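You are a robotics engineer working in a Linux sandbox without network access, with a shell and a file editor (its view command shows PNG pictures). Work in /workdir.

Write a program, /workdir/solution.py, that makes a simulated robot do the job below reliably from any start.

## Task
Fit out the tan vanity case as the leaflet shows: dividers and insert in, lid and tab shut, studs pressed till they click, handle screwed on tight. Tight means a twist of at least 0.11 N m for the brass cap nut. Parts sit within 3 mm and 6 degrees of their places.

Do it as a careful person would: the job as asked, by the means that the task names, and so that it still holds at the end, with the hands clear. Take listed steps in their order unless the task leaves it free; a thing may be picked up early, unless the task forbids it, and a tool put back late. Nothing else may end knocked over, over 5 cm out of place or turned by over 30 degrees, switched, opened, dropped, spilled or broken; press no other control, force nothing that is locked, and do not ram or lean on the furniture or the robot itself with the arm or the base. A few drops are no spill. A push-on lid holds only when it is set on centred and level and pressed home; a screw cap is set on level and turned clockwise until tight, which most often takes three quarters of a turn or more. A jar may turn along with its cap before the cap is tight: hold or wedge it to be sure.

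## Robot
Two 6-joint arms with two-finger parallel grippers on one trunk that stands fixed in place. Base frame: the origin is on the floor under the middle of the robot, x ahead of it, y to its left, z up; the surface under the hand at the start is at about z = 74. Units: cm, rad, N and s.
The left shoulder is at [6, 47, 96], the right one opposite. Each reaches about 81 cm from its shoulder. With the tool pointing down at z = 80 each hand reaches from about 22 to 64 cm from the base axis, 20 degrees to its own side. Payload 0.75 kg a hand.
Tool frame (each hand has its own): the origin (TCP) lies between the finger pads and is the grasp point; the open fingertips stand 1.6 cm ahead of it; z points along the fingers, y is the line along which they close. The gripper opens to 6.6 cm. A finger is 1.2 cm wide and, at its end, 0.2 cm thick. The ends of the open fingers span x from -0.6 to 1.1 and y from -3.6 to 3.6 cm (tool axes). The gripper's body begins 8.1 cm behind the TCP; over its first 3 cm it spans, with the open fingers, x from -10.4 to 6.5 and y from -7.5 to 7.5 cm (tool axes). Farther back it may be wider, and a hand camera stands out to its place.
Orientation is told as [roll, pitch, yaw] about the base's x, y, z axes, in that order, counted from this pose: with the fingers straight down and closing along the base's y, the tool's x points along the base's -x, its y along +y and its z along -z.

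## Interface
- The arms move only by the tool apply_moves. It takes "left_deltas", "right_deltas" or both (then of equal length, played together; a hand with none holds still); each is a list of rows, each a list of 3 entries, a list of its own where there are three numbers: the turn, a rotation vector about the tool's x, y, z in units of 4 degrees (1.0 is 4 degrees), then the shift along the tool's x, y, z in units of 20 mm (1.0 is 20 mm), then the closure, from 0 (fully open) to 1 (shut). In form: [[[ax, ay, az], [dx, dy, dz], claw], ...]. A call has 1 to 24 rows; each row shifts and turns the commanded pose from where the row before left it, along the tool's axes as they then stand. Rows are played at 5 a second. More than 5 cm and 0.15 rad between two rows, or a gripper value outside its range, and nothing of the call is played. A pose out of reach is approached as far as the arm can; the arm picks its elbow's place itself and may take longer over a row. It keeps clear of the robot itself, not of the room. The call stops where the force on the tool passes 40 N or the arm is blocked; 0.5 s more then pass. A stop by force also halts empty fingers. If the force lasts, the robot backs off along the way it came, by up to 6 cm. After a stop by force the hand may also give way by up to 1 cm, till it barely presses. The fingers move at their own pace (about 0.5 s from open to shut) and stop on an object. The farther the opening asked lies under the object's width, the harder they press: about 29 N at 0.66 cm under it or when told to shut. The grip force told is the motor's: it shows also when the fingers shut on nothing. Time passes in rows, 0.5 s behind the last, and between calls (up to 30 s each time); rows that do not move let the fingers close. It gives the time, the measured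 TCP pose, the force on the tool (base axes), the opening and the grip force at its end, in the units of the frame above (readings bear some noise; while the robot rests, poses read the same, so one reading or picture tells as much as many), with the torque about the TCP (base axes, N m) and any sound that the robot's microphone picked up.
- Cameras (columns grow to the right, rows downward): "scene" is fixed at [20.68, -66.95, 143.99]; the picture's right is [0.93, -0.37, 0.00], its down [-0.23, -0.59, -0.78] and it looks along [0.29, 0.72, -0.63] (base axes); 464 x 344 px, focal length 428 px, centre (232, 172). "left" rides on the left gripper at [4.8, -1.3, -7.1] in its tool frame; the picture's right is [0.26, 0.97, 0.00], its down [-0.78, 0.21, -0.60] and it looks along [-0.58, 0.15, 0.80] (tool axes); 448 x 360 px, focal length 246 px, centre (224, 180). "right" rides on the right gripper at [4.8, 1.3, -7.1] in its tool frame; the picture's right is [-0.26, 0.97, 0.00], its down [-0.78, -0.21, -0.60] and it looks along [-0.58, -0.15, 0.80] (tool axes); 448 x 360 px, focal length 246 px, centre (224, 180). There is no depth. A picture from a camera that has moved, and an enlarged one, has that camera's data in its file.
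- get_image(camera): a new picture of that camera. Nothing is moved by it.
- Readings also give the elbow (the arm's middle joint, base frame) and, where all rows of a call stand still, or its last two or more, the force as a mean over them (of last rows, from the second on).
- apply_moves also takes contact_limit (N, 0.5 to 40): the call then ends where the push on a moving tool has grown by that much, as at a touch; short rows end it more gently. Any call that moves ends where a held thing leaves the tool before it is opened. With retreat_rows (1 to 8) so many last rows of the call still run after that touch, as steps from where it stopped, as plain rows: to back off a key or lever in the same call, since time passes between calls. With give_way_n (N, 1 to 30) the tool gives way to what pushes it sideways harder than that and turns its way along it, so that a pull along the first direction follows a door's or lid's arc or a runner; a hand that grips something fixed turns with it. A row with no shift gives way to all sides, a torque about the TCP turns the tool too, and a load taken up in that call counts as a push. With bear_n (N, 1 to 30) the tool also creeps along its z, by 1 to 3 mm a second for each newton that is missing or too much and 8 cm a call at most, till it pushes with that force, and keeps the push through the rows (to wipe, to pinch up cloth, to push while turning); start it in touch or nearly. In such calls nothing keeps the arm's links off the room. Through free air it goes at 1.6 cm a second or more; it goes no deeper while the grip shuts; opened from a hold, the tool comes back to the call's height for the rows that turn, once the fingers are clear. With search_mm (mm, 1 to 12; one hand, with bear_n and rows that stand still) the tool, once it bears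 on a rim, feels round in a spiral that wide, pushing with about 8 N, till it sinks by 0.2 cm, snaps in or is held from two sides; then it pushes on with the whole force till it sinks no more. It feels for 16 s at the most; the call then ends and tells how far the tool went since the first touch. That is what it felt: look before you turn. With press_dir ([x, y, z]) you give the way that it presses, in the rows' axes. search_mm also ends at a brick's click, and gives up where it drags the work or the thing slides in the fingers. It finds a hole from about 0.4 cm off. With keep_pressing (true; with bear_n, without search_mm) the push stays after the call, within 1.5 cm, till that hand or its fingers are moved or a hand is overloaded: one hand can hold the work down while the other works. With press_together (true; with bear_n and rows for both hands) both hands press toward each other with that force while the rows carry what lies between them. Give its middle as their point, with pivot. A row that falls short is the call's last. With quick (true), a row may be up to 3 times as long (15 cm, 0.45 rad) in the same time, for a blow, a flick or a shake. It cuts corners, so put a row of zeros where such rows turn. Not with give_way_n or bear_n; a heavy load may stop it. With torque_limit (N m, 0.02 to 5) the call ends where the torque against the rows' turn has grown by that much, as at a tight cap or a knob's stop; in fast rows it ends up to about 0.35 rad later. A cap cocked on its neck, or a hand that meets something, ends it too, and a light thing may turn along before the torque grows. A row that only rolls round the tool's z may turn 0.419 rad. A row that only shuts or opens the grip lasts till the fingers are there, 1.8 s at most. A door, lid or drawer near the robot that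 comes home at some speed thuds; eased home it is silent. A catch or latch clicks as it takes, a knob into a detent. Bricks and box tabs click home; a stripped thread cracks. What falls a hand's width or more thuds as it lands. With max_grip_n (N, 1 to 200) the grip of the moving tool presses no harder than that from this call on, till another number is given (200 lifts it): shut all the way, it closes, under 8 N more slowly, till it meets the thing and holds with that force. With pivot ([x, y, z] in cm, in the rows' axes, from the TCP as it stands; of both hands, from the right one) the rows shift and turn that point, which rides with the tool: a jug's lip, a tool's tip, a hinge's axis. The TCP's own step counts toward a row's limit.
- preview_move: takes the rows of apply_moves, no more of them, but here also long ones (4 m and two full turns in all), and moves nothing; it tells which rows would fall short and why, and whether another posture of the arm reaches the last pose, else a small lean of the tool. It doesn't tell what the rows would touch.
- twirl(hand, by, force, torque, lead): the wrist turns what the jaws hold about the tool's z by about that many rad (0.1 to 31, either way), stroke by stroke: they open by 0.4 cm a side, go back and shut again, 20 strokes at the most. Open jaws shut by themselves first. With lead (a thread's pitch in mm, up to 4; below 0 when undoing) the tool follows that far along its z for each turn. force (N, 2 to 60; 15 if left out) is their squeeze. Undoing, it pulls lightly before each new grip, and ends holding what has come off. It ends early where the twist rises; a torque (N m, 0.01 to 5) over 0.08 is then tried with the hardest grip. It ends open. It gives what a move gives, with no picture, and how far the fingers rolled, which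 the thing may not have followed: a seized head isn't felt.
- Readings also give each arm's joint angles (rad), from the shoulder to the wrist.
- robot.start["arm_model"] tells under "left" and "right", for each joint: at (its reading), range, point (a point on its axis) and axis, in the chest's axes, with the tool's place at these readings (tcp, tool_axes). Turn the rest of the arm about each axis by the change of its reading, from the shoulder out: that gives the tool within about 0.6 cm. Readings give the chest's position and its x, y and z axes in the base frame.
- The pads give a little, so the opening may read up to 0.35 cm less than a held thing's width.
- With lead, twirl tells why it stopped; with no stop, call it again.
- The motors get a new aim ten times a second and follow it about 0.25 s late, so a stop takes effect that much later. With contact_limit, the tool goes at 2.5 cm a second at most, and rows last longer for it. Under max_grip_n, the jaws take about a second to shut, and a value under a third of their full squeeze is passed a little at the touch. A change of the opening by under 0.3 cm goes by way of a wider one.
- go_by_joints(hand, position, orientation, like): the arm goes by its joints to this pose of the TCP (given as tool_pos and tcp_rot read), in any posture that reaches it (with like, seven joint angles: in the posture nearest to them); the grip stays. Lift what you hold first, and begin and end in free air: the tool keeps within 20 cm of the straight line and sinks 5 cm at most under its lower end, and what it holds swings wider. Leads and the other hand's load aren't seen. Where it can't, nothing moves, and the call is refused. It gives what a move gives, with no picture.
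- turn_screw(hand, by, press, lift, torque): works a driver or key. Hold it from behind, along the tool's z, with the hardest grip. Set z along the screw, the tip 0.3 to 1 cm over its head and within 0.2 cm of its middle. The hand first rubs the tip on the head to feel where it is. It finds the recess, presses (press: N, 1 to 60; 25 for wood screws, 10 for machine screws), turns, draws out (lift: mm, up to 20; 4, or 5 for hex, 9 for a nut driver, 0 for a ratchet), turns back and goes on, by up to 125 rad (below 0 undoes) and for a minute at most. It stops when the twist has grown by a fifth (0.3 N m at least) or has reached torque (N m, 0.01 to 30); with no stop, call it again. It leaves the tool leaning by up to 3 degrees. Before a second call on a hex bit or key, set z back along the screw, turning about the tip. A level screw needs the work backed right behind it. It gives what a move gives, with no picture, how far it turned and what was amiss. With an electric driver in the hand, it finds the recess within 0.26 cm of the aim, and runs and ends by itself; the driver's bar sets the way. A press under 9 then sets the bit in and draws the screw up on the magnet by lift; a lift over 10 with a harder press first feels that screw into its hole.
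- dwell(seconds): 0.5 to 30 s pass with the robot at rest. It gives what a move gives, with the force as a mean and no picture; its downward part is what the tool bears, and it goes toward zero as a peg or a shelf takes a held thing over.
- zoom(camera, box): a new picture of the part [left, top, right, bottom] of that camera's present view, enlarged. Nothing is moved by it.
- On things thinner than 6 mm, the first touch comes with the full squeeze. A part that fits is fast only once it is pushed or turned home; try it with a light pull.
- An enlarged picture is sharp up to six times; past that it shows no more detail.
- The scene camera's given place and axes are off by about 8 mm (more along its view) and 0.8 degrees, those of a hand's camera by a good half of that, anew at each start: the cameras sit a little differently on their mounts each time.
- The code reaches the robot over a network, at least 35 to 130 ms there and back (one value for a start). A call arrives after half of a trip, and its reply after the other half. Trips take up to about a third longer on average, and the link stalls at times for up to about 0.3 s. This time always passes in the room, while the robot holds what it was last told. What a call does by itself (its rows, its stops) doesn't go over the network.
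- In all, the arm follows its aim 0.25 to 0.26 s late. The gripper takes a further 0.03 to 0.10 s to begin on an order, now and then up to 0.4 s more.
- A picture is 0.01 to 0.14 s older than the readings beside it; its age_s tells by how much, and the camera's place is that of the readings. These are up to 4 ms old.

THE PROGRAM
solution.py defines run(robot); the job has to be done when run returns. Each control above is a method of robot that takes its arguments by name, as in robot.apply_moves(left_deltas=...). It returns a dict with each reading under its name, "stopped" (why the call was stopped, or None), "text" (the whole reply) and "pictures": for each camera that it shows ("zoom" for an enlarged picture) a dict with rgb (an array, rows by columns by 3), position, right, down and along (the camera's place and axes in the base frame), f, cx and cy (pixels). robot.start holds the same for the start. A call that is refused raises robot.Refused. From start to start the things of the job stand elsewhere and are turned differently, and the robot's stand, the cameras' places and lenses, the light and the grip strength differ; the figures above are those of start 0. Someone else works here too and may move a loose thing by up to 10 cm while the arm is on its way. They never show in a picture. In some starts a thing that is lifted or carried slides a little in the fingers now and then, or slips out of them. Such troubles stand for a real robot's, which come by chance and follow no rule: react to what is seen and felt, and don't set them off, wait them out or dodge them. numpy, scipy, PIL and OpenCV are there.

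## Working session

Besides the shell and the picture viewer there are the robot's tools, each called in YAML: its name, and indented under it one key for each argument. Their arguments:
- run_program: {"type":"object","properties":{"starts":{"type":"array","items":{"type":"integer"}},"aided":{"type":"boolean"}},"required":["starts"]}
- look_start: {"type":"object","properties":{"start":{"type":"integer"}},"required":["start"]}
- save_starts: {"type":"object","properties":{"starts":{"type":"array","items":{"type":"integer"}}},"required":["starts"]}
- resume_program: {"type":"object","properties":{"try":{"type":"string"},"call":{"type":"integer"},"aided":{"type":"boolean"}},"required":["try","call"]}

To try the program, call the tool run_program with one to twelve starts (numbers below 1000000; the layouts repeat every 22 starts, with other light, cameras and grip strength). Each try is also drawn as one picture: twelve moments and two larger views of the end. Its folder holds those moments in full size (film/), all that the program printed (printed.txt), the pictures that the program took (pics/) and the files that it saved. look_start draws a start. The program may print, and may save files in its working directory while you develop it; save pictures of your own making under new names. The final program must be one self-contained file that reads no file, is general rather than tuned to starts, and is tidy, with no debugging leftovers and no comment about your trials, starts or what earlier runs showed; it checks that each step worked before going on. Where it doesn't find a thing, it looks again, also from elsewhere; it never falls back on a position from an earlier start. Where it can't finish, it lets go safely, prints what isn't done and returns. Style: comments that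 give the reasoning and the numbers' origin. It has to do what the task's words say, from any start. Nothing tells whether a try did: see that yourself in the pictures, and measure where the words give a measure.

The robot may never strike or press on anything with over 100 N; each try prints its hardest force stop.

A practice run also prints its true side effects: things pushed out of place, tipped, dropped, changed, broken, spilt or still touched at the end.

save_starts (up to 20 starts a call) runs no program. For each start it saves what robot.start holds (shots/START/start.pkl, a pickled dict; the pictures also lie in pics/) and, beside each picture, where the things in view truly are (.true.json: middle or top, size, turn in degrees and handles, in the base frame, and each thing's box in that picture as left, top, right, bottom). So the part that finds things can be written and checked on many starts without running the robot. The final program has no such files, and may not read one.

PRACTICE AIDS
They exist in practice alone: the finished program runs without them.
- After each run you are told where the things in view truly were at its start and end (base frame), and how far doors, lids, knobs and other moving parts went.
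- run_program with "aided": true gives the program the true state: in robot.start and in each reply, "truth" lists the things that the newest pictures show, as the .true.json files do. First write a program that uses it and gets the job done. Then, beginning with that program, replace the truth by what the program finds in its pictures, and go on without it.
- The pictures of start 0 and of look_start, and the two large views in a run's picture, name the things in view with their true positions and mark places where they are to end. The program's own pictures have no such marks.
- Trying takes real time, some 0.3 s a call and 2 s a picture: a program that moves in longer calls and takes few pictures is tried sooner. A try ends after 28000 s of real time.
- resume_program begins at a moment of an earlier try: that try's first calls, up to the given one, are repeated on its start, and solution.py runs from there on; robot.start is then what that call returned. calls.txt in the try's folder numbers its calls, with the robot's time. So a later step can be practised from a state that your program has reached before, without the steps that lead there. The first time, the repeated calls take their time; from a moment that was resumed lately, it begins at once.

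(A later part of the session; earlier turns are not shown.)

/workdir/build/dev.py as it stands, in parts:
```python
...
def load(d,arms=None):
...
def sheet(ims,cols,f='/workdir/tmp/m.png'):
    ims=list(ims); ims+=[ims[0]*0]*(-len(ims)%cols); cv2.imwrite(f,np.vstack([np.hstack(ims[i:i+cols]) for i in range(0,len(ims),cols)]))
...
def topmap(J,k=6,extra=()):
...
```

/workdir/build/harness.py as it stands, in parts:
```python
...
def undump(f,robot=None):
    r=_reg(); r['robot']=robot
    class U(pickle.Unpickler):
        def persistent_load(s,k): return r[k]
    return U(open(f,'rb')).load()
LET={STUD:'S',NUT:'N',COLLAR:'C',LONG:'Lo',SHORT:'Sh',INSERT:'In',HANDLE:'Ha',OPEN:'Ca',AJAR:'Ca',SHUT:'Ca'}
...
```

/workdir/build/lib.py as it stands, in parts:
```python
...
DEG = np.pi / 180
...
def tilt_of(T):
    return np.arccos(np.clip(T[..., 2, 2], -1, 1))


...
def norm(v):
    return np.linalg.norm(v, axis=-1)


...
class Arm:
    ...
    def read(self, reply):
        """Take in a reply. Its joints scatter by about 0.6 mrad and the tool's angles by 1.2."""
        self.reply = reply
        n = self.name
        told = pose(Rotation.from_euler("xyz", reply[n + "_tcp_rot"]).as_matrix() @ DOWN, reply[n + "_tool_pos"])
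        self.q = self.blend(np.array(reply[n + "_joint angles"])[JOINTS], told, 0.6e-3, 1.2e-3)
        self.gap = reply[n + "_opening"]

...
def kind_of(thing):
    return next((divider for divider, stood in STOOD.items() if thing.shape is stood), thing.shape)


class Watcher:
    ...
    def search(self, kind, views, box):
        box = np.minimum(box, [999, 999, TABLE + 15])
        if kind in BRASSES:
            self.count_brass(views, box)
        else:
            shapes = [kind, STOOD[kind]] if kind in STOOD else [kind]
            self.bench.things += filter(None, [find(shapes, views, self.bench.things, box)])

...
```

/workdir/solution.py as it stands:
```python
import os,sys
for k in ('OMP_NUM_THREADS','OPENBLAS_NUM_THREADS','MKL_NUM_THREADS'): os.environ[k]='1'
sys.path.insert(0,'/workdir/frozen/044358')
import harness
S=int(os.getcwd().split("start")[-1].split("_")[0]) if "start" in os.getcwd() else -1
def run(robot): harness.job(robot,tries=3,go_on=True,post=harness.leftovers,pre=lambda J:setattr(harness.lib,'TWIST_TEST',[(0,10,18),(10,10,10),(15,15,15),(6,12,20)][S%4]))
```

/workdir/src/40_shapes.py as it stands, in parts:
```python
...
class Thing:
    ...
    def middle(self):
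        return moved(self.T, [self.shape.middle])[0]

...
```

```bash
cd /workdir; tools/sum 031
```

```text
-- 031_start0 #1085 1832s end cpu 156 pecks 10 relays 7
#657 #657 1126s !! stopped in row 9 (left hand): the held thing left the tool; the commanded pose is now the measured one 
#657 collar 2: the left arm was stopped: stopped in row 9 (left hand): the held thing left the tool; the commanded pose is now the measured one
#902 cap nut 2: neither hand can take the cap nut
-- 031_start1 #1107 1817s end cpu 235 pecks 8 relays 4
#487 stud 4: no loose stud was found
#576 stud 4: no loose stud was found
#665 stud 4: no loose stud was found
#665 #665 1179s FAILED stud 4
#868 #868 1498s !! stopped in row 8 (left hand): the torque grew by the amount asked; the commanded pose is now the measured one 
#1020 #1020 1704s !! stopped in row 9 (left hand): the torque grew by the amount asked; the commanded pose is now the measured one 
-- 031_start2 #1344 2233s end cpu 337 pecks 13 relays 8
#475 stud 4: the stud is not in its place
#489 stud 4: no loose stud was found
#691 stud 4: the stud can't be taken as it must be held
#695 #695 1157s FAILED stud 4
#948 #948 1572s !! stopped in row 14 (left hand): the torque grew by the amount asked; the commanded pose is now the measured one 
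#1114 #1114 1782s !! stopped in row 1 (left hand): the held thing left the tool; the commanded pose is now the measured one 
#1144 cap nut 2: the cap nut is not in its place
#1251 cap nut 2: the fingers shut to 2.28 cm, not on the cap nut
#1258 cap nut 2: no loose cap nut was found
#1340 #1340 2195s FAILED cap nut 2
-- 031_start3 #1066 1722s end cpu 184 pecks 11 relays 5
#195 #195 325s !! stopped in row 7 (left hand): the held thing left the tool; the commanded pose is now the measured one 
#195 the insert: the left arm was stopped: stopped in row 7 (left hand): the held thing left the tool; the commanded pose is now the measured one
#500 stud 4: no loose stud was found
#831 #831 1366s !! stopped in row 2 (left hand): the torque grew by the amount asked; the commanded pose is now the measured one 
-- 031_start4 #155 289s end cpu 41 pecks 0 relays 0
#98 standing the case within reach: the case did not get to its place
#122 standing the case within reach: the case did not get to its place
#149 standing the case within reach: the case did not get to its place
#149 #149 275s FAILED standing the case within reach
-- 031_start7 #82 145s end cpu 162 pecks 0 relays 0
#74 standing the case within reach: the left hand can't get a view there
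#74 standing the case within reach: the left hand can't get a view there
#74 standing the case within reach: the left hand can't get a view there
#74 #74 101s FAILED standing the case within reach
-- 031_start8 #1220 2090s end cpu 254 pecks 9 relays 7
#698 #698 1139s !! stopped in row 10 (left hand): the torque grew by the amount asked; the commanded pose is now the measured one 
#767 cap nut 1: the cap nut is not in its place
#865 #865 1395s !! stopped in row 8 (left hand): the torque grew by the amount asked; the commanded pose is now the measured one 
#963 cap nut 2: no loose cap nut was found
#1124 cap nut 2: no loose cap nut was found
#1138 cap nut 2: no loose cap nut was found
#1212 #1212 2045s FAILED cap nut 2
-- 031_start11 #790 1272s end cpu 173 pecks 9 relays 0
#272 stud 3: neither hand can take the stud
#323 stud 4: neither hand can take the stud
#328 stud 4: neither hand can take the stud
#333 stud 4: neither hand can take the stud
#333 #333 532s FAILED stud 4
#499 #499 780s !! stopped in row 11 (left hand): the torque grew by the amount asked; the commanded pose is now the measured one 
#637 #637 988s !! stopped in row 14 (left hand): the torque grew by the amount asked; the commanded pose is now the measured one 
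#686 cap nut 2: the cap nut is not in its place
#695 cap nut 2: neither hand can take the cap nut
#711 cap nut 2: no loose cap nut was found
#785 #785 1231s FAILED cap nut 2
```

```bash
cd /workdir; cat > tools/tw.py <<'E'
import sys,pickle,glob,re,numpy as np
np.set_printoptions(precision=2,suppress=True,linewidth=220)
for d in sorted(glob.glob('/workdir/runs/%s*'%sys.argv[1])):
    log=pickle.load(open(d+'/log.pkl','rb')); L=open(d+'/out.txt').read().split('\n'); print('--',d[-10:])
    def yaws(i):
        r=log[i][2]; T=r.get('truth') or []; p=np.array(r['left_tool_pos']); N=[t for t in T if t['name'].endswith('cap nut')]; C=[t for t in T if t['name'].endswith('vanity case')]
        if not N or not C: return np.full(4,np.nan)
        n=min(N,key=lambda t:np.linalg.norm(p-t['centre'])); return np.array([np.degrees(r['left_tcp_rot'][2]),n['yaw'],C[0]['yaw'],p[2]])
    last=''
    for l in L:
        if ' stroke ' in l: last=l
        if ' twists ' in l:
            if last: print('   ',last[:90]); last=''
            i=int(l.split()[0][1:]); a=yaws(i-7); b=yaws(i); dd=(b-a+180)%360-180
            print(l.split(' twists ')[0],l.split(' twists ')[1][:75].ljust(75),'hand %.0f nut %.0f case %.0f dz %.2f/%.2f'%(*dd[:3],yaws(i-7)[3]-yaws(i-8)[3],dd[3]))
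E
python tools/tw.py 031
```

```text
-- 031_start0
    #824 1420s stroke 37.98 1.62 [0.04, -0.04, 0.18] [-5.68 -0.13 10.91]
#837 1433s 0 [0.19 0.2 0.17 0.18 0.17 0.18 0.21] 1.59 [2.3, -2.9, -0.7]                hand -27 nut -26 case -17 dz 0.00/-0.03
#853 1448s 10 [0 0.03 0.03 0.13 0.13 0.11 0.19] 1.59 [0.0, 0.6, 9.9]                   hand -27 nut -13 case 0 dz -0.05/-0.05
#869 1464s 18 [0.1 0.16 0.13 0.04 0.19 0.18 0.19] 1.59 [-0.3, -0.4, 15.2]              hand -27 nut -1 case 0 dz -0.05/-0.20
    #1001 1703s stroke 37.98 1.59 [-0.01, -0.17, 0.09] [6.28 0.4 10.89]
#1014 1715s 0 [0.17 0.19 0.19 0.21 0.19 0.21 0.13] 1.59 [-3.1, 1.9, -5.8]               hand -27 nut -25 case -24 dz 0.00/0.00
#1028 1728s 10 [0.25 0.28 0.27 0.24 0.25 0.22 0.13] 1.70 [0.1, 1.1, 7.7]                hand -27 nut -5 case 0 dz -0.06/-0.19
#1044 1743s 18 [0.12 0.06 0.09 -0.02 0.15 0.16 0.24] 1.57 [3.8, -0.5, 11.4]             hand -26 nut -4 case 0 dz -0.08/-0.21
-- 031_start1
    #868 1498s stroke 37.98 1.63 [0.02, 0.25, -0.08] [-6.52 -0.18 10.79]
#882 1510s 10 [0.08 0.13 0.18 0.17 0.2 0.23 0.22] 1.63 [-0.3, 1.2, 11.8]               hand -26 nut -6 case 0 dz -0.02/-0.09
#898 1524s 10 [0.29 0.29 0.25 0.3 0.29 0.25 0.19] 1.63 [-0.5, 0.9, 9.8]                hand -26 nut -6 case 0 dz -0.04/-0.14
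#913 1538s 10 [0.15 0.12 0.12 0.12 0.12 0.12 0.28] 1.56 [3.7, -2.1, 7.2]               hand -25 nut -1 case 0 dz -0.03/-0.19
    #1026 1712s stroke 37.99 1.60 [0.06, 0.1, 0.03] [5.95 -0.45 10.91]
#1040 1724s 10 [0.05 0.1 0.12 0.18 0.15 0.25 0.2] 1.63 [5.1, -2.8, 13.0]                hand -26 nut -21 case 0 dz -0.03/-0.05
#1055 1738s 10 [0.23 0.29 0.33 0.16 0.2 0.3 0.44] 1.60 [5.0, -3.7, 15.0]                hand -25 nut -17 case 0 dz -0.04/-0.04
#1069 1750s 10 [0.14 0.21 0.2 0.2 0.27 0.28 0.29] 1.60 [-1.7, 0.5, 10.8]                hand -26 nut -26 case 0 dz -0.10/0.00
-- 31_start11
    #499 780s stroke 37.83 1.58 [-0.08, -0.11, -0.15] [-6.59 -0.16 10.9]
#514 794s 6 [0.2 0.19 0.24 0.21 0.23 0.05 0.17] 1.62 [3.3, -0.8, 7.4]                 hand -25 nut -5 case 0 dz -0.03/-0.02
#529 807s 12 [0.27 0.02 0.17 0.1 0.28 0.22 0.23] 1.55 [2.0, 0.4, 12.0]                hand -26 nut -1 case 0 dz -0.02/-0.03
#544 821s 20 [0.21 0.23 0.27 0.39 0.26 0.37 0.37] 1.55 [2.9, -0.4, 15.4]              hand -25 nut -7 case 0 dz -0.04/-0.18
    #637 988s stroke 37.66 1.66 [0.05, -0.11, -0.02] [5.92 0.19 10.83]
#652 1002s 6 [0.12 0.12 0.13 0.16 0.11 0.18 0.22] 1.66 [2.0, -1.8, 7.9]                hand -26 nut -7 case 0 dz -0.01/-0.09
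#664 1012s 12 [0.17 0.11 0.12 0.06 0.01 0.08 0.08] 1.58 [2.1, -2.9, 9.6]               hand -27 nut -4 case 0 dz -0.01/-0.18
#679 1026s 20 [0.14 0.14 0.08 0.1 0.06 -0.04 0.14] 1.58 [2.6, -2.4, 13.9]              hand -27 nut 0 case 0 dz -0.03/-0.38
-- 031_start2
    #948 1572s stroke 37.83 1.63 [0.04, 0.16, -0.13] [-6.31 -0.18 11.02]
#963 1585s 15 [0.2 0.18 0.21 0.25 0.29 0.31 0.24] 1.67 [-2.7, 1.9, 11.1]               hand -26 nut -12 case -1 dz -0.05/-0.17
#977 1598s 15 [0.07 0.11 0.11 0.25 0.28 0.32 0.22] 1.63 [8.6, -1.9, 14.0]              hand -25 nut -1 case 0 dz -0.08/-0.26
#993 1613s 15 [0.02 0.1 0.08 0.19 0.35 0.29 0.27] 1.63 [7.8, -2.7, 13.6]               hand -25 nut -2 case 0 dz -0.05/-0.35
    #1071 1742s stroke 37.98 1.60 [0.1, 0.32, 0.1] [5.75 -0.46 10.94]
#1085 1755s 15 [0.13 0.12 0.17 0.17 0.16 0.1 0.14] 1.63 [3.6, -1.0, 14.0]               hand -26 nut -14 case 0 dz -0.05/-0.10
#1100 1769s 15 [0.18 0.16 0.01 0.26 0.27 0.33 0.39] 1.56 [1.1, -0.4, 14.4]              hand -25 nut -11 case -1 dz -0.05/-0.05
#1116 1784s 15 [0.17 0.19 0.12 -0.01 0.05 -0 0.02] 0.00 [-1.0, 0.7, -0.7]               hand -23 nut 2 case 3 dz -0.05/-1.03
-- 031_start3
    #831 1366s stroke 37.94 1.62 [-0.14, -0.2, -0.09] [-6.08 -0.41 10.89]
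#847 1380s 6 [0.22 0.27 0.29 0.3 0.25 0.23 0.39] 1.59 [-2.2, -1.4, 10.1]               hand -25 nut -8 case 0 dz -0.04/-0.07
#860 1392s 12 [0.11 0.11 0.02 0.06 0 0.17 0.23] 1.57 [2.1, -0.5, 8.6]                  hand -25 nut 0 case 0 dz -0.03/-0.22
#874 1404s 20 [0.15 0.26 0.27 0.22 0.16 0.23 0.16] 1.57 [-1.6, -0.4, 19.1]             hand -26 nut -1 case 0 dz -0.09/-0.18
    #1002 1646s stroke 37.97 1.65 [0.07, 0.09, 0.1] [6.33 0.14 10.91]
#1016 1659s 6 [0.05 0.03 0.13 0.14 0.21 0.21 0.23] 1.57 [4.4, -1.3, 9.6]                hand -26 nut -14 case 0 dz -0.04/-0.11
#1032 1674s 12 [0.06 0.06 -0.03 0.03 -0.07 0.09 0.25] 1.57 [0.6, -0.5, 11.0]            hand -26 nut 0 case 0 dz -0.12/-0.26
#1048 1688s 20 [0.08 0.02 -0.05 -0.03 -0.05 0.11 0.17] 1.57 [11.4, -2.8, 18.1]          hand -26 nut -3 case 0 dz -0.21/-0.39
-- 031_start4
-- 031_start7
-- 031_start8
    #698 1139s stroke 37.93 1.63 [-0.15, -0.05, -0.11] [-5.84 -0.33 10.86]
#710 1150s 0 [0.22 0.18 0.23 0.15 0.19 0.21 0.26] 1.63 [2.6, -3.8, 0.1]                hand -25 nut -17 case -16 dz 0.01/0.00
#724 1162s 10 [0.22 0.19 0.15 0.18 0.16 0.17 0.13] 1.56 [0.6, 0.8, 9.7]                hand -26 nut -1 case 0 dz -0.04/-0.02
#740 1176s 18 [0.19 0.17 0.16 0.18 0.19 0.17 0.02] 1.56 [6.7, -4.5, 13.6]              hand -26 nut -1 case 0 dz -0.03/-0.07
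    #865 1395s stroke 37.93 1.63 [-0.05, 0.26, -0.06] [-6.38 0.1 10.91]
#880 1408s 0 [0.12 0.16 0.17 0.14 0.16 0.11 0.16] 1.63 [1.6, -1.9, 0.5]                hand -26 nut -25 case -14 dz 0.00/0.01
#896 1423s 10 [0.23 0.24 0.31 0.3 0.31 0.3 0.02] 1.63 [1.9, 0.0, 13.8]                 hand -27 nut -2 case 0 dz -0.03/-0.08
#911 1436s 18 [0.08 0.12 0.14 0.08 0.1 0.25 0.36] 1.60 [4.7, -2.4, 11.0]               hand -25 nut -1 case 0 dz -0.05/-0.21
```

```bash
cd /workdir; python - <<'E'
import glob,re,numpy as np
np.set_printoptions(precision=2,suppress=True,linewidth=220)
for d in sorted(glob.glob('runs/031*')):
    row=[]
    for l in open(d+'/out.txt'):
        if ' stroke ' in l:
            w=float(l.split()[3]); M=eval(re.search(r'\[.*?\]',l).group()); z=float(l.split()[-1][:-1]); row.append('%.1f:%.2f'%(w,M[2]))
        elif ' twists ' in l and row: print(d[-7:],' '.join(row)); row=[]
E
grep -h '!!' runs/031*/out.txt | sed 's/.*!! *//; s/stopped in row [0-9]*//' | sort | uniq -c; grep -rn "twirl" --include=solution.py -l runs | head
```

```text
_start0 1.0:0.05 6.5:0.03 12.0:0.00 17.4:0.00 22.9:0.00 28.4:0.01 33.9:0.05 38.0:0.18
_start0 2.0:-0.02 7.5:0.07 13.0:0.02 18.5:-0.02 24.0:0.04 29.5:0.07 35.0:0.09 38.0:0.09
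_start1 2.2:0.00 7.7:0.07 13.2:0.00 18.7:0.02 24.2:0.03 29.7:-0.02 35.2:0.00 38.0:-0.08
_start1 0.3:0.04 5.8:0.04 11.3:0.02 16.8:0.04 22.2:0.06 27.7:0.04 33.2:0.07 36.0:-0.04 38.0:0.03
start11 1.0:0.07 6.5:0.00 12.0:-0.03 17.5:-0.01 22.9:0.00 28.4:0.00 33.9:0.00 37.8:-0.15
start11 4.7:0.04 10.2:0.04 15.7:0.02 21.2:0.03 26.7:0.05 32.2:0.05 37.7:-0.02
_start2 5.3:0.02 10.8:0.03 16.3:0.01 21.8:0.02 27.3:0.02 32.8:0.03 37.8:-0.13
_start2 0.6:0.03 6.1:0.06 11.6:0.02 17.1:-0.01 22.6:0.03 28.1:-0.02 33.6:0.08 38.0:0.10
_start3 4.3:0.00 9.8:0.01 15.2:0.04 20.7:-0.02 26.2:0.00 31.7:0.02 37.2:0.00 37.9:-0.09
_start3 5.2:0.05 10.7:-0.02 16.2:-0.02 21.7:0.02 27.2:-0.01 32.7:0.01 38.0:0.10
_start8 1.4:0.03 6.9:0.02 12.4:0.04 17.9:0.04 23.4:0.04 28.9:0.01 34.3:0.04 37.9:-0.11
_start8 2.1:0.05 7.6:-0.02 13.1:0.06 18.6:-0.04 24.1:0.03 29.6:0.03 35.1:-0.03 37.9:-0.06
      3  (left hand): the held thing left the tool; the commanded pose is now the measured one 
      8  (left hand): the torque grew by the amount asked; the commanded pose is now the measured one 
      6 click
     21 snap
      7 thud
runs/008_start5/solution.py
runs/009_start5/solution.py
```

```bash
cd /workdir; grep -h " sits " runs/031*/out.txt | grep " N\[" | cut -c1-170; tools/o 031_start8 740 775 | cut -c1-200; ls runs/031_start8/pics | awk -F_ '$1>744 && $1<770'; cat tools/mont.py
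```

```text
#897 1515s sits [0.37 0.39] [0.33 -0.33 0.52] 0.63 N[34.77 20.44 85.44] y-158.7 t1 (true [34.7 20.4 85.3] y-1.0 t0)
#1073 1803s sits [0.33 0.32] [0.15 -0.77 0.55] 0.57 N[36.62 32.27 85.43] y-98.8 t1 (true [36.6 32.3 85.3] y171.0 t0)
#920 1547s sits [0.38 0.39] [-0.29 -0.07 0.1] 1.02 N[48.99 31.93 85.35] y-53.8 t1 (true [49.2 31.7 85.3] y-122.0 t0)
#1096 1797s sits [0.36 0.36] [-0.25 -0.65 0.5] 0.63 N[52.67 31.91 85.38] y-13.5 t1 (true [52.9 31.7 85.3] y-141.0 t0)
#572 873s sits [0.31 0.3] [0.74 -0.25 0.42] 0.53 N[43.23 29.44 85.35] y-135.0 t1 (true [43.5 29.5 85.3] y-121.0 t0)
#686 1036s sits [0.28 0.09] [0.31 -0.07 -0.24] 0.11 N[40.17 18.35 85.32] y74.0 t0 (true [40.5 18.5 85.3] y49.0 t0)
#1000 1623s sits [0.32 0.3 0.31 0.31] [0.16 0.04 -0.06] 0.72 N[57.84 29.7 85.34] y124.2 t1 (true [58.4 29.4 85.3] y42.0 t0)
#1144 1831s sits [0.25 0.24] [-0.25 0.68 0.73] 1.05 N[45.05 27.53 85.36] y-147.4 t1 (true [45.6 27.3 85.3] y-52.0 t0)
#881 1414s sits [0.36 0.33] [-0.12 0.4 -0.37] 0.54 N[44.34 35.36 85.36] y69.2 t1 (true [45.1 35.3 85.3] y-154.0 t0)
#1055 1698s sits [0.41 0.4] [0.38 0.26 0.08] 0.88 N[55.98 37.2 85.39] y127.9 t1 (true [56.8 37.2 85.3] y121.0 t0)
#767 1222s sits [0.1 0.1] [-0.06 -0.28 6.25] 0.96 N[32.9 26.08 85.93] y44.1 t1 (true [42 17.2 85.3] y97.0 t0)
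#940 1488s sits [0.48 0.49] [-0.29 -0.4 -0.53] 1.66 N[32.86 26.07 85.26] y-91.5 t2 (true [33.8 25.8 85.3] y-96.0 t0)
#740 1176s twists 18 [0.19 0.17 0.16 0.18 0.19 0.17 0.02] 1.56 [6.7, -4.5, 13.6]
#747 1186s case 0.06 [0.83 2.84 0.66 -0 -0 -4.25] Ca[36.04 20.45 77.97] y150.8 t0 (true [37.9 21.6 77.9] y134.0 t0)
#751 1192s case 0.04 [-0.4 -1.61 0.35 0.01 -0.03 -1.16] Ca[35.92 20.01 77.94] y153.9 t0 (true [37.9 21.6 77.9] y134.0 t0)
#763 1216s case 0.58 [0.4 -0.46 0.61 -0.02 -0.2 -0.15] Ca[37.04 21.79 77.91] y-46.0 t0 (true [37.9 21.6 77.9] y134.0 t0)
#767 1222s sits [0.1 0.1] [-0.06 -0.28 6.25] 0.96 N[32.9 26.08 85.93] y44.1 t1 (true [42 17.2 85.3] y97.0 t0)
cap nut 1: the cap nut is not in its place
#773 1237s confirm 0.45 N[41.96 -17.38 76.16] y176.9 t0 (true [42.7 -17.5 76] y-10.0 t0)
#773 1237s there [np.float64(0.46)] N[41.96 -17.38 76.16] y-75.0 t0 (true [42.7 -17.5 76] y-10.0 t0)
#773 1237s fetch inf False
#773 1237s relay right 0.55 [36 0 74] 0.00 0.00
import sys,cv2,numpy as np
# usage: mont.py out cols scale files...
out=sys.argv[1]; cols=int(sys.argv[2]); sc=float(sys.argv[3]); fs=sys.argv[4:]
ims=[]
for f in fs:
    im=cv2.imread(f)
    im=cv2.resize(im,None,fx=sc,fy=sc,interpolation=cv2.INTER_CUBIC if sc>1 else cv2.INTER_AREA)
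    cv2.putText(im,'/'.join(f.split('/')[-3:]).replace('pics/','')[-34:],(3,12),cv2.FONT_HERSHEY_SIMPLEX,0.4,(0,255,255),1)
    ims.append(im)
h=max(i.shape[0] for i in ims); w=max(i.shape[1] for i in ims)
rows=(len(ims)+cols-1)//cols
M=np.zeros((rows*h,cols*w,3),np.uint8)
for k,i in enumerate(ims):
    M[k//cols*h:k//cols*h+i.shape[0],k%cols*w:k%cols*w+i.shape[1]]=i
cv2.imwrite(out,M)
```

```bash
cd /workdir; cat > tools/pn.py <<'E'
import sys,pickle,glob,os
# pn.py RUN a b : picture files of the calls a..b
d='/workdir/runs/'+sys.argv[1]; log=pickle.load(open(d+'/log.pkl','rb'))
fs=sorted((f for f in glob.glob(d+'/pics/*.png') if int(os.path.basename(f).split('_')[0])>0),key=lambda f:int(os.path.basename(f).split('_')[0]))
idx=[i for i,(n,k,r) in enumerate(log) if i and r['pictures']]; fs=fs[len(fs)-len(idx):]
print(*[f for i,f in zip(idx,fs) if int(sys.argv[2])<=i<=int(sys.argv[3])])
E
python tools/mont.py tmp/m.png 4 1 $(python tools/pn.py 031_start2 1136 1144) $(python tools/pn.py 031_start11 680 686) $(python tools/pn.py 031_start8 768 773) $(python tools/pn.py 031_start3 1049 1055)
```

```text
(no output)
```

View /workdir/tmp/m.png

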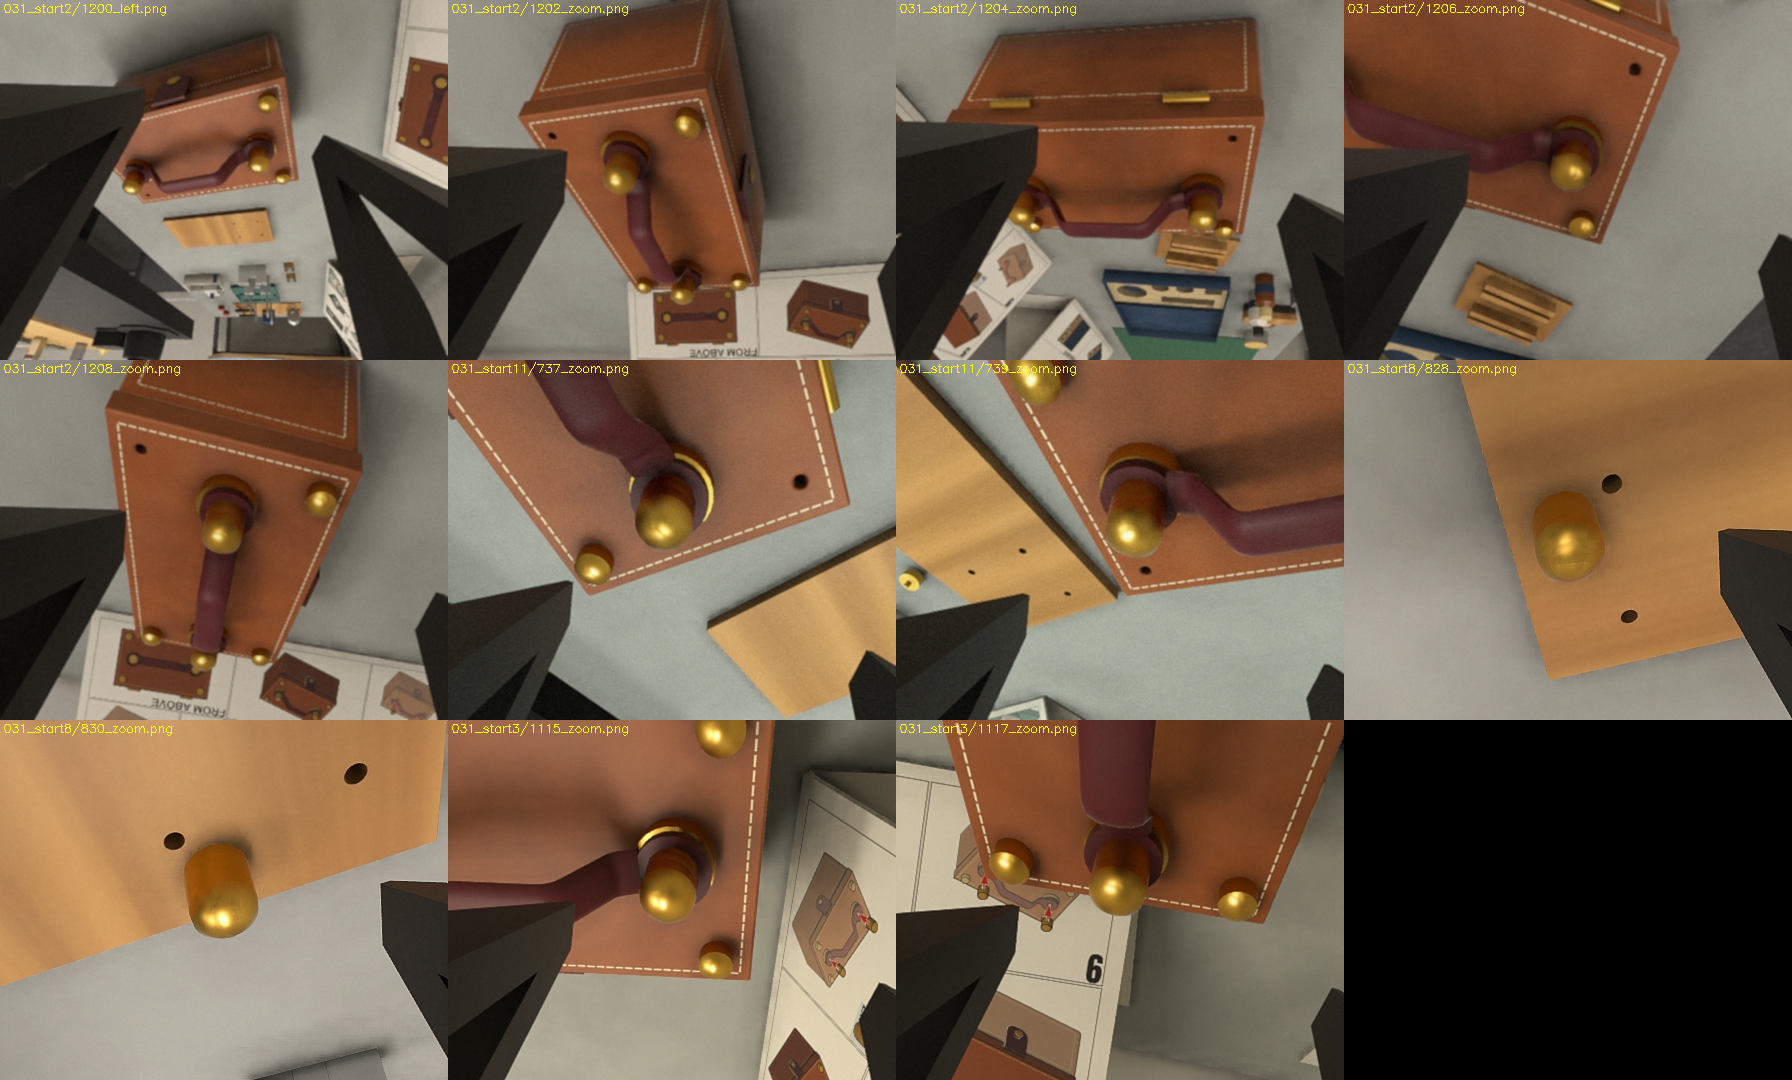

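```bash
cd /workdir; tools/o 031_start4 0 160 | cut -c1-200 | tail -n +3; tools/o 031_start7 0 160 | cut -c1-300; grep calibration runs/031_start7/out.txt | cut -c1-500
```

```text
#74 106s ===== 1 standing the case within reach cpu 35
#74 106s case move inf 4.19 Ca[40 10 77.89] y168.0 t0 (true [42.4 1.6 77.9] y77.0 t0) [8.7 -1 5.3]
#78 144s case 0.51 [-0.06 0.15 0.39 -0.02 -0.15 0.12] Ca[41.85 1.53 77.93] y76.8 t0 (true [42.4 1.6 77.9] y77.0 t0)
#80 149s hover 0.76 [-0.19 0.58 -0.15 -0.11 -0.05 -0.09] Ca[41.84 1.6 77.91] y76.7 t0 (true [42.4 1.6 77.9] y77.0 t0)
#83 153s settle 1 [0.09 0.17 -0.55 -0.15 0.07 0.02]
#84 154s grip 0.47
#90 174s down [0.2 -0.38 0.35] [-0.1, 0.2, 0.0]
#91 176s down [0.22 -0.29 0.17] [2.4, -2.5, 3.3]
#98 187s case 0.66 [3.69 -2.91 0.28 0.07 -0.05 -0.12] Ca[40.17 9.85 77.94] y168.0 t0 (true [40.7 9.9 77.9] y168.0 t0)
standing the case within reach: the case did not get to its place
#98 187s case move inf 2.20 Ca[40 10 77.94] y168.0 t0 (true [40.7 9.9 77.9] y168.0 t0) [0 -5.22 5.3]
#102 195s case 0.67 [0.01 -0.52 0.23 0 -0.07 0.05] Ca[40.17 9.81 77.96] y168.0 t0 (true [40.7 9.9 77.9] y168.0 t0)
#104 200s hover 0.83 [-0.26 1.23 -0.21 0.02 0.02 -0.01] Ca[40.15 9.93 77.94] y168.0 t0 (true [40.7 9.9 77.9] y168.0 t0)
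#110 207s settle 4 [-0.67 -0.07 -0.91 0.21 0.01 -0.14]
#111 208s grip 0.47
#115 215s down [0.14 -0.01 0.14] [-1.0, 0.0, 1.2]
#122 226s case 0.67 [1.5 -0.42 -0.01 0 -0.11 0.03] Ca[40.32 9.94 77.94] y168.1 t0 (true [40.8 10 77.9] y168.0 t0)
standing the case within reach: the case did not get to its place
#122 226s case move inf 2.21 Ca[40 10 77.94] y168.0 t0 (true [40.8 10 77.9] y168.0 t0) [0 -5.22 5.3]
#127 237s case 0.66 [0.24 0.53 -0.18 0.21 -0.1 -0.03] Ca[40.34 9.98 77.92] y168.0 t0 (true [40.8 10 77.9] y168.0 t0)
#130 246s hover 0.59 [-0.94 0.57 0 -0.18 0 0.28] Ca[40.25 10.06 77.92] y168.3 t0 (true [40.8 10 77.9] y168.0 t0)
#135 252s settle 3 [-0.78 -0.12 -1 0.36 0.24 0.14]
#136 253s grip 0.47
#140 260s down [0.08 -0.15 0.34] [2.1, -0.6, -1.4]
#141 261s down [0.02 -0.08 -0.01] [-4.3, 4.2, 1.4]
#149 275s case 0.65 [1.85 -1.85 0.03 0.16 -0.09 0.35] Ca[40.36 9.73 77.93] y168.5 t0 (true [40.8 9.8 77.9] y169.0 t0)
standing the case within reach: the case did not get to its place
#149 275s FAILED standing the case within reach
#149 275s ===== end cpu 41
#155 289s end cpu 41
#74 101s level [0.06 -3.2 0.38] [-0 0 -0.01 -0.01 0.02 -0]
#74 101s level [-0.03 1.33 -1.54] [0 0.06 -0.04 0.01 0.01 0.03 0.01 -0 0 -0.07 -0.1 -0.02 0]
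#74 101s ===== 1 standing the case within reach cpu 39
#74 101s case move inf 6.58 Ca[50 30 77.9] y144.0 t0 (true [61.5 14.4 77.9] y98.0 t0) [2.89 8.23 16.93] S[62.02 6.56 75.5] y32.2 t1 (true [39.5 -18.5 74.8] y-111.0 t0)
standing the case within reach: the left hand can't get a view there
#74 101s case move inf 6.58 Ca[50 30 77.9] y144.0 t0 (true [61.5 14.4 77.9] y98.0 t0) [2.89 8.23 16.93] S[62.02 6.56 75.5] y32.2 t1 (true [39.5 -18.5 74.8] y-111.0 t0)
standing the case within reach: the left hand can't get a view there
#74 101s case move inf 6.58 Ca[50 30 77.9] y144.0 t0 (true [61.5 14.4 77.9] y98.0 t0) [2.89 8.23 16.93] S[62.02 6.56 75.5] y32.2 t1 (true [39.5 -18.5 74.8] y-111.0 t0)
standing the case within reach: the left hand can't get a view there
#74 101s FAILED standing the case within reach
#74 101s ===== end cpu 162
#82 145s end cpu 162
#74 101s calibration 565 0.33 [-7.31 -0.06 -5.28 17.39 23.55 -73.54 -16.97 -362.86 -298.35 0.72 2.79 4.5 -2.05 234.92 38.35 -3.17 -0.26 0.03 -0.81 3.44 -1.13 -10.96 -3.78 -1.74 47.09 12.06 46.97 -258.43 421.27 404.83 -9.84 -5.43 -1.44 1.01 -234.82 -36.99 2.82 0.25 -0.04 0.44 -0.1 1.81] [9.72 7.96 11.05 0.37 0.47 0.51] [121 103 121 59 58 62 11 50 36 72 58 96 43 103 136 52 42 126 73 71 68 50 20 74 24 46 39 59 24 112 36 64 97 48 54 74]
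```

```bash
cd /workdir/build; python - <<'E'
from dev import *
ims=[]
for s in (4,7,1,11):
    f=sorted(glob.glob('/workdir/runs/031_start%d/ck_*.pkl'%s))[0]
    J,_=undump(f); im=topmap(J); cv2.putText(im,f[13:],(40,360),0,.6,(0,0,255)); ims.append(im)
    print(s,[(LET[kind_of(t)],t.middle.round(1).tolist(),round(float(t.quality),2),int(tilt_of(t.T)/DEG)) for t in J.bench.things])
sheet(ims,2)
E
```

```text
4 [('Ca', [39.6, 2.1, 85.4], 0.62, 0), ('In', [27.8, -5.0, 75.3], 0.68, 0), ('Ha', [29.8, 18.1, 75.4], 0.84, 0), ('Sh', [50.2, 22.8, 76.4], 0.35, 0), ('C', [58.9, -9.5, 74.4], 0.69, 1), ('N', [51.8, -43.5, 74.3], 0.48, 102), ('N', [53.4, -7.5, 75.1], 0.76, 0), ('N', [23.7, -16.1, 75.0], 0.76, 0), ('N', [51.9, -50.8, 74.3], 0.5, 119), ('C', [27.8, -35.0, 74.4], 0.68, 0), ('S', [30.0, -17.0, 74.8], 0.75, 0), ('S', [62.7, -15.6, 74.8], 0.79, 0), ('S', [51.1, -13.9, 74.8], 0.77, 0), ('S', [36.8, -13.8, 74.8], 0.81, 0)]
7 [('Ca', [59.0, 14.2, 85.5], 0.59, 0), ('In', [32.2, 9.8, 75.4], 0.65, 0), ('Lo', [56.0, 43.2, 76.5], 0.57, 0), ('Ha', [37.2, 31.8, 75.4], 0.84, 0), ('Sh', [53.3, 39.7, 76.5], 0.65, 0), ('N', [57.4, -30.4, 74.5], 0.49, 117), ('N', [57.4, -23.6, 74.5], 0.45, 111), ('N', [50.0, 11.3, 75.0], 0.73, 1), ('N', [50.5, -18.2, 75.0], 0.71, 0), ('C', [41.5, 10.0, 74.3], 0.56, 0), ('C', [49.0, -12.0, 75.1], 0.62, 39), ('S', [62.0, 6.6, 75.5], 0.38, 0), ('S', [40.7, 4.9, 74.8], 0.76, 0), ('S', [32.7, -1.7, 74.8], 0.76, 0), ('S', [39.3, -18.4, 74.7], 0.79, 0), ('S', [47.3, 18.3, 74.8], 0.72, 0)]
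1 [('Ca', [45.4, 19.5, 85.5], 0.61, 0), ('In', [29.2, 17.9, 75.3], 0.66, 0), ('Lo', [34.0, 35.5, 76.4], 0.56, 0), ('Ha', [47.5, 36.3, 75.5], 0.84, 0), ('Sh', [34.9, 31.2, 76.5], 0.49, 0), ('C', [62.2, -6.6, 74.3], 0.69, 1), ('N', [52.8, -23.2, 74.4], 0.48, 108), ('N', [52.8, -30.5, 74.3], 0.43, 89), ('C', [45.9, 6.4, 74.3], 0.61, 0), ('N', [38.4, 7.8, 75.1], 0.75, 1), ('N', [36.9, 2.5, 74.9], 0.64, 89), ('S', [23.3, 2.4, 74.8], 0.77, 0), ('C', [38.6, 12.6, 78.9], 0.32, 94), ('S', [41.6, 3.0, 74.8], 0.71, 0), ('C', [40.4, 22.9, 81.5], 0.52, 92), ('S', [43.2, -17.9, 74.8], 0.8, 0)]
11 [('Ca', [45.7, 23.3, 85.4], 0.61, 0), ('In', [29.2, 23.0, 75.4], 0.65, 1), ('Lo', [41.4, 55.2, 76.4], 0.57, 2), ('Ha', [38.4, 44.3, 75.4], 0.76, 0), ('Sh', [39.1, 51.4, 76.5], 0.62, 0), ('N', [52.4, -13.5, 74.2], 0.45, 92), ('N', [52.4, -20.5, 74.2], 0.46, 92), ('C', [52.4, 36.3, 74.3], 0.62, 2), ('N', [23.5, 6.7, 74.9], 0.75, 0), ('N', [39.7, 0.3, 76.0], 0.73, 0), ('S', [44.3, 38.0, 74.9], 0.7, 0), ('S', [63.8, 13.5, 74.9], 0.68, 0), ('S', [43.2, -7.0, 74.4], 0.72, 1), ('C', [54.7, 25.8, 73.4], 0.72, 0), ('S', [58.7, 13.7, 74.8], 0.73, 0)]
```

View /workdir/tmp/m.png

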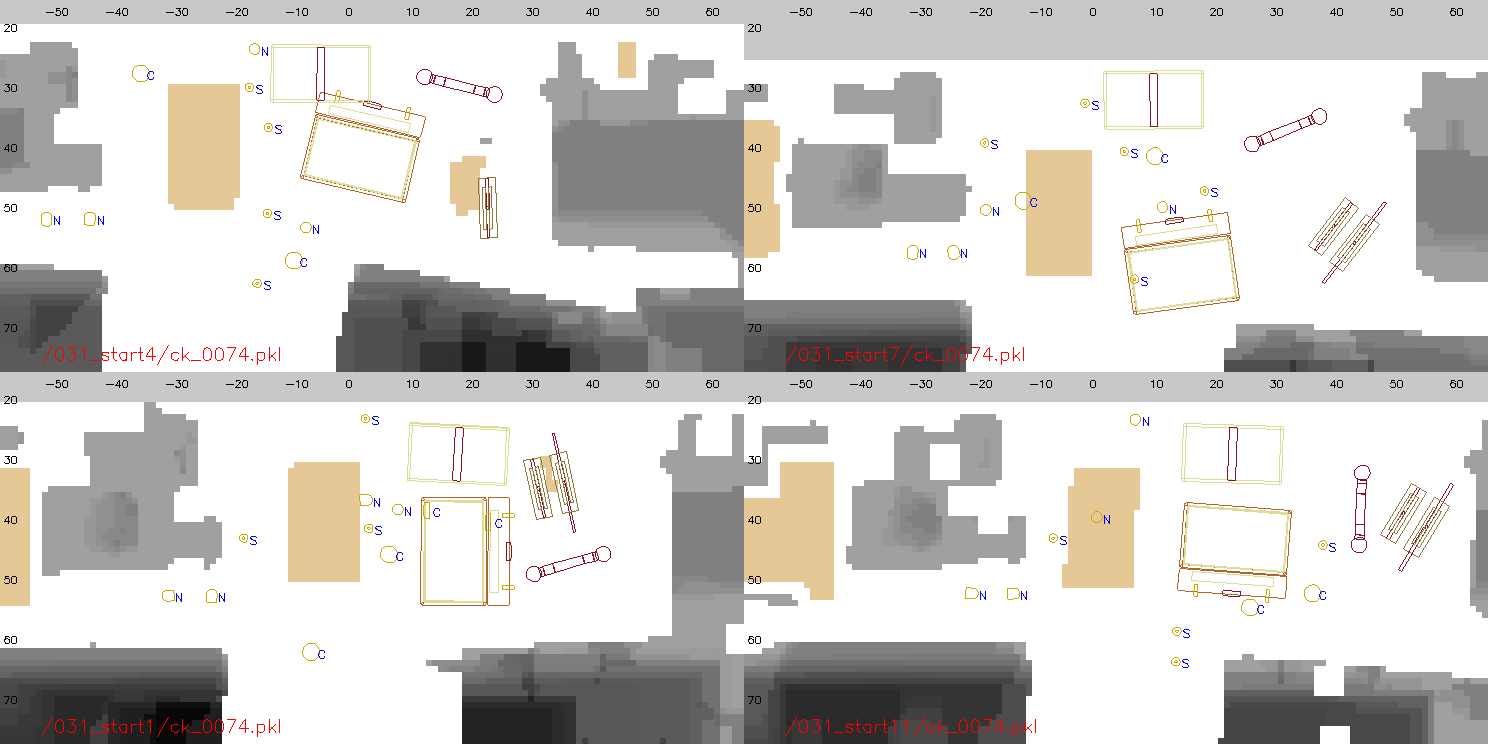

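```bash
cd /workdir; tools/o 031_start2 395 700 | grep -v "settle\| dip " | sed 's/np.float64//g' | cut -c1-190
```

```text
#398 625s hold [0.55 0.52 0.51 0.51 0.48 0.27] [0.09 -0.32 -0.07] S[43.32 29.75 85.64] y-137.4 t0 (true [43.9 29.6 85.6] y-137.0 t2)
#398 625s case 0.62 [-0.43 0.38 0.46 -0.04 -0.01 0.01] Ca[52.33 28.3 77.97] y-167.3 t0 (true [52.9 28.1 77.9] y-168.0 t0)
#404 633s peck -0.51 [-0.74 0.19 -5.12 0.3 0.26 -0.07] [-0.7, 0.8, 3.2]
#406 633s hold [0.45 0.44 0.39 0.41 0.36 0.23] [0.02 -0.3 -0.19] S[44.01 30.73 83.63] y-137.4 t1 (true [44.6 30.6 83.6] y-137.0 t1)
#406 633s seen 0.58 [-1 -1.89 -2.91 -0.72 -0.03 -0.37] [7.49 -4.22 9.04]
#410 636s hold [0.56 0.53 0.48 0.48 0.45 0.27] [0 -0.04 -0.17] S[43.24 29.89 85.39] y-137.1 t0 (true [43.8 29.7 85.3] y-137.0 t1)
#410 636s case 0.63 [-0.84 0.66 -0.08 -0.01 -0.05 -0.05] Ca[52.24 28.36 77.96] y-167.3 t0 (true [52.8 28.1 77.9] y-168.0 t0)
#416 643s peck -0.47 [-1.07 -0.07 -4.71 0.83 1.1 -0.04] [-1.1, 0.5, 3.2]
#418 643s hold [0.46 0.44 0.38 0.39 0.37 0.22] [0.02 -0.16 -0.2] S[44.01 30.77 83.65] y-137.2 t2 (true [44.6 30.6 83.6] y-137.0 t1)
#418 643s seen 0.60 [-0.61 -1.81 -2.12 -0.61 -0.03 -0.44] [7.48 -4.19 8.98]
#422 646s hold [0.56 0.52 0.53 0.5 0.48 0.24] [-0.04 0.01 -0.15] S[43.21 29.95 85.47] y-137.2 t0 (true [43.7 29.8 85.3] y-137.0 t2)
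#422 646s case 0.62 [-0.09 0.15 0.22 -0.05 -0.06 -0.04] Ca[52.23 28.38 77.98] y-167.4 t0 (true [52.8 28.1 77.9] y-168.0 t0)
#431 656s !! snap
#431 656s peck -0.52 [-0.2 0.38 -5.16 0.19 0.42 -0.36] [-2.1, 0.8, 3.6]
#438 666s case 0.51 [-1.13 0.17 -0.41 -0.03 -0.15 -0.58] Ca[52.11 28.39 77.94] y-167.9 t0 (true [52.6 28.2 77.9] y-168.0 t0)
#438 666s sits [0.46 0.46] [0.18 -0.47 -0.02] 0.52 S[43.89 30.86 83.49] y-137.8 t1 (true [44.4 30.7 83.5] y-138.0 t0)
#438 666s ===== 10 stud 4 cpu 61
#442 673s confirm 0.54 S[54.6 7.47 74.69] y-41.0 t90 (true [55 7.3 74.7] y0.0 t90)
#442 673s there [(0.36)] S[54.6 7.62 74.54] y34.2 t1 (true [55 7.3 74.7] y0.0 t90)
#442 673s fetch 1.68 20.00
#444 680s hover 0.31 [-0.09 -0.06 -0.07 0 -0.07 0] S[54.59 7.62 74.54] y34.2 t0 (true [55 7.3 74.7] y0.0 t90)
#451 688s grip 1.26
#455 692s hold [0.28 0.24 0.24 0.2 0.27 0.16] [-0.69 -0.38 -0.02] S[45.48 21.82 86.09] y-107.9 t0 (true [45.9 21.4 86.2] y-22.0 t90)
#455 692s case 0.73 [-0.73 0.21 -0.08 0.01 -0 -0] Ca[52.05 28.41 77.93] y-167.9 t0 (true [52.6 28.2 77.9] y-168.0 t0)
#464 702s peck -0.30 [-0.35 -0.04 -2.98 0.4 0.88 0.09] [-2.6, 1.5, 4.7]
#466 702s hold [0.35 0.32 0.29 0.26 0.26 0.24] [-0.25 -0.02 -0.01] S[45.51 22.89 83.77] y-107.9 t1 (true [45.9 22.6 83.9] y-22.0 t90)
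#466 702s seen 0.68 [0.15 0 0.16 -0.02 -0.01 0] [7.58 4.02 8.87]
#467 704s press 8 0.27 [1.2, -0.9, 11.6]
#468 705s press 15 0.20 [3.0, -1.2, 16.5]
#475 716s case 0.56 [0.53 0.05 -0.05 0.08 -0.09 -0.13] Ca[52.1 28.41 77.93] y-168.1 t0 (true [52.6 28.2 77.9] y-168.0 t0)
#475 716s sits [0.27 0.27] [0.69 -0.11 2.04] 1.04 S[45.58 22.79 83.68] y-108.1 t1 (true [46 22.5 83.9] y-19.0 t90)
stud 4: the stud is not in its place
#481 731s missed 0.81 [-1.06 8.92 12.14 4.25 -9.97 0.17]
#489 756s confirm 0.28 S[45.53 22.81 83.75] y-101.3 t1 (true [46 22.5 83.9] y-19.0 t90)
#489 756s there []
stud 4: no loose stud was found
#576 930s confirm 0.40 S[45.51 22.71 83.88] y161.6 t89 (true [46 22.5 83.9] y-19.0 t90)
#576 930s there [(0.4)] S[45.51 22.71 83.88] y161.5 t89 (true [46 22.5 83.9] y-19.0 t90)
#576 930s fetch 5.18 40.00
#576 930s relay left 4.38 [38 20 74.69] 90.00 90.00
#578 935s hover 0.35 [-0.52 0.22 -0.26 -0.07 0.02 -0.02] S[45.45 22.73 83.85] y71.5 t89 (true [46 22.5 83.9] y-19.0 t90)
#584 941s grip 1.26
#587 948s hold [0.48 0.44 0.41 0.42 0.15 0.23] [-0.16 -0.23 0.55] S[38.98 19.92 77.34] y-158.9 t90 (true [39.4 19.8 77.4] y-91.0 t91)
#599 963s confirm 0.51 S[38.78 20.1 74.71] y169.0 t91 (true [39.3 20 74.7] y-90.0 t90)
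#599 963s there []
#611 1009s confirm 0.11 S[50.7 34.93 79.99] y-34.0 t80 (true [44.4 30.7 83.5] y-138.0 t0)
#611 1009s there []
#615 1017s confirm 0.29 S[38.92 20.11 74.47] y68.6 t1 (true [39.3 20 74.7] y-90.0 t90)
#615 1017s there [(0.54)] S[38.76 20.11 74.69] y89.9 t91 (true [39.3 20 74.7] y-90.0 t90)
#615 1017s fetch inf False
#615 1017s relay left 4.03 [38 20 74.69] 90.00 90.00
#617 1025s hover 0.34 [0.47 0.08 -0.12 -0 0.02 -0.01] S[38.8 20.12 74.68] y-179.8 t91 (true [39.3 20 74.7] y-90.0 t90)
#625 1034s grip 1.26
#628 1036s hold [0.46 0.41 0.38 0.41 0.14 0.11] [-0.28 -0.04 0.16] S[38.91 20 77.3] y105.9 t90 (true [39.4 19.9 77.3] y-90.0 t89)
#642 1053s confirm 0.52 S[38.67 20.09 74.7] y148.2 t91 (true [39.2 20 74.7] y-90.0 t90)
#642 1053s there [(0.52)] S[38.67 20.09 74.71] y89.5 t91 (true [39.2 20 74.7] y-90.0 t90)
#642 1053s fetch inf False
#642 1053s relay left 4.03 [38 20 74.69] 90.00 90.00
#644 1060s hover 0.34 [0.37 0.14 -0.27 -0 0.03 0.01] S[38.71 20.1 74.68] y179.8 t91 (true [39.2 20 74.7] y-90.0 t90)
#649 1066s grip 1.26
#652 1068s hold [0.48 0.42 0.38 0.4 0.13 0.1] [-1.18 -0.43 0.13] S[38.96 20.01 77.25] y-92.2 t90 (true [39.4 19.9 77.2] y-89.0 t89)
#665 1085s confirm 0.50 S[38.76 19.99 74.73] y171.6 t91 (true [39.3 19.8 74.7] y-90.0 t90)
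#665 1085s there []
#678 1135s confirm 0.55 S[38.76 19.97 74.73] y88.4 t91 (true [39.3 19.8 74.7] y-90.0 t90)
#678 1135s there [(0.54)] S[38.76 19.97 74.73] y90.7 t91 (true [39.3 19.8 74.7] y-90.0 t90)
#678 1135s fetch inf False
#678 1135s relay left 4.03 [38 20 74.69] 90.00 90.00
#680 1139s hover 0.34 [0.2 0.02 -0.78 -0 -0.02 0] S[38.78 19.97 74.65] y-179.2 t91 (true [39.3 19.8 74.7] y-90.0 t90)
#684 1144s grip 1.26
#687 1147s hold [0.49 0.44 0.4 0.41 0.14 0.16] [-0.27 -0.11 0.06] S[38.95 20.01 77.25] y-132.4 t90 (true [39.4 19.9 77.3] y-89.0 t89)
stud 4: the stud can't be taken as it must be held
#695 1157s FAILED stud 4
#696 1160s ===== 11 collar 1 cpu 196
#700 1167s confirm 0.66 C[35.32 -10.67 74.37] y-80.9 t0 (true [35.6 -10.8 74.3] y-170.0 t0)
#700 1167s fetch 2.16 20.00
```

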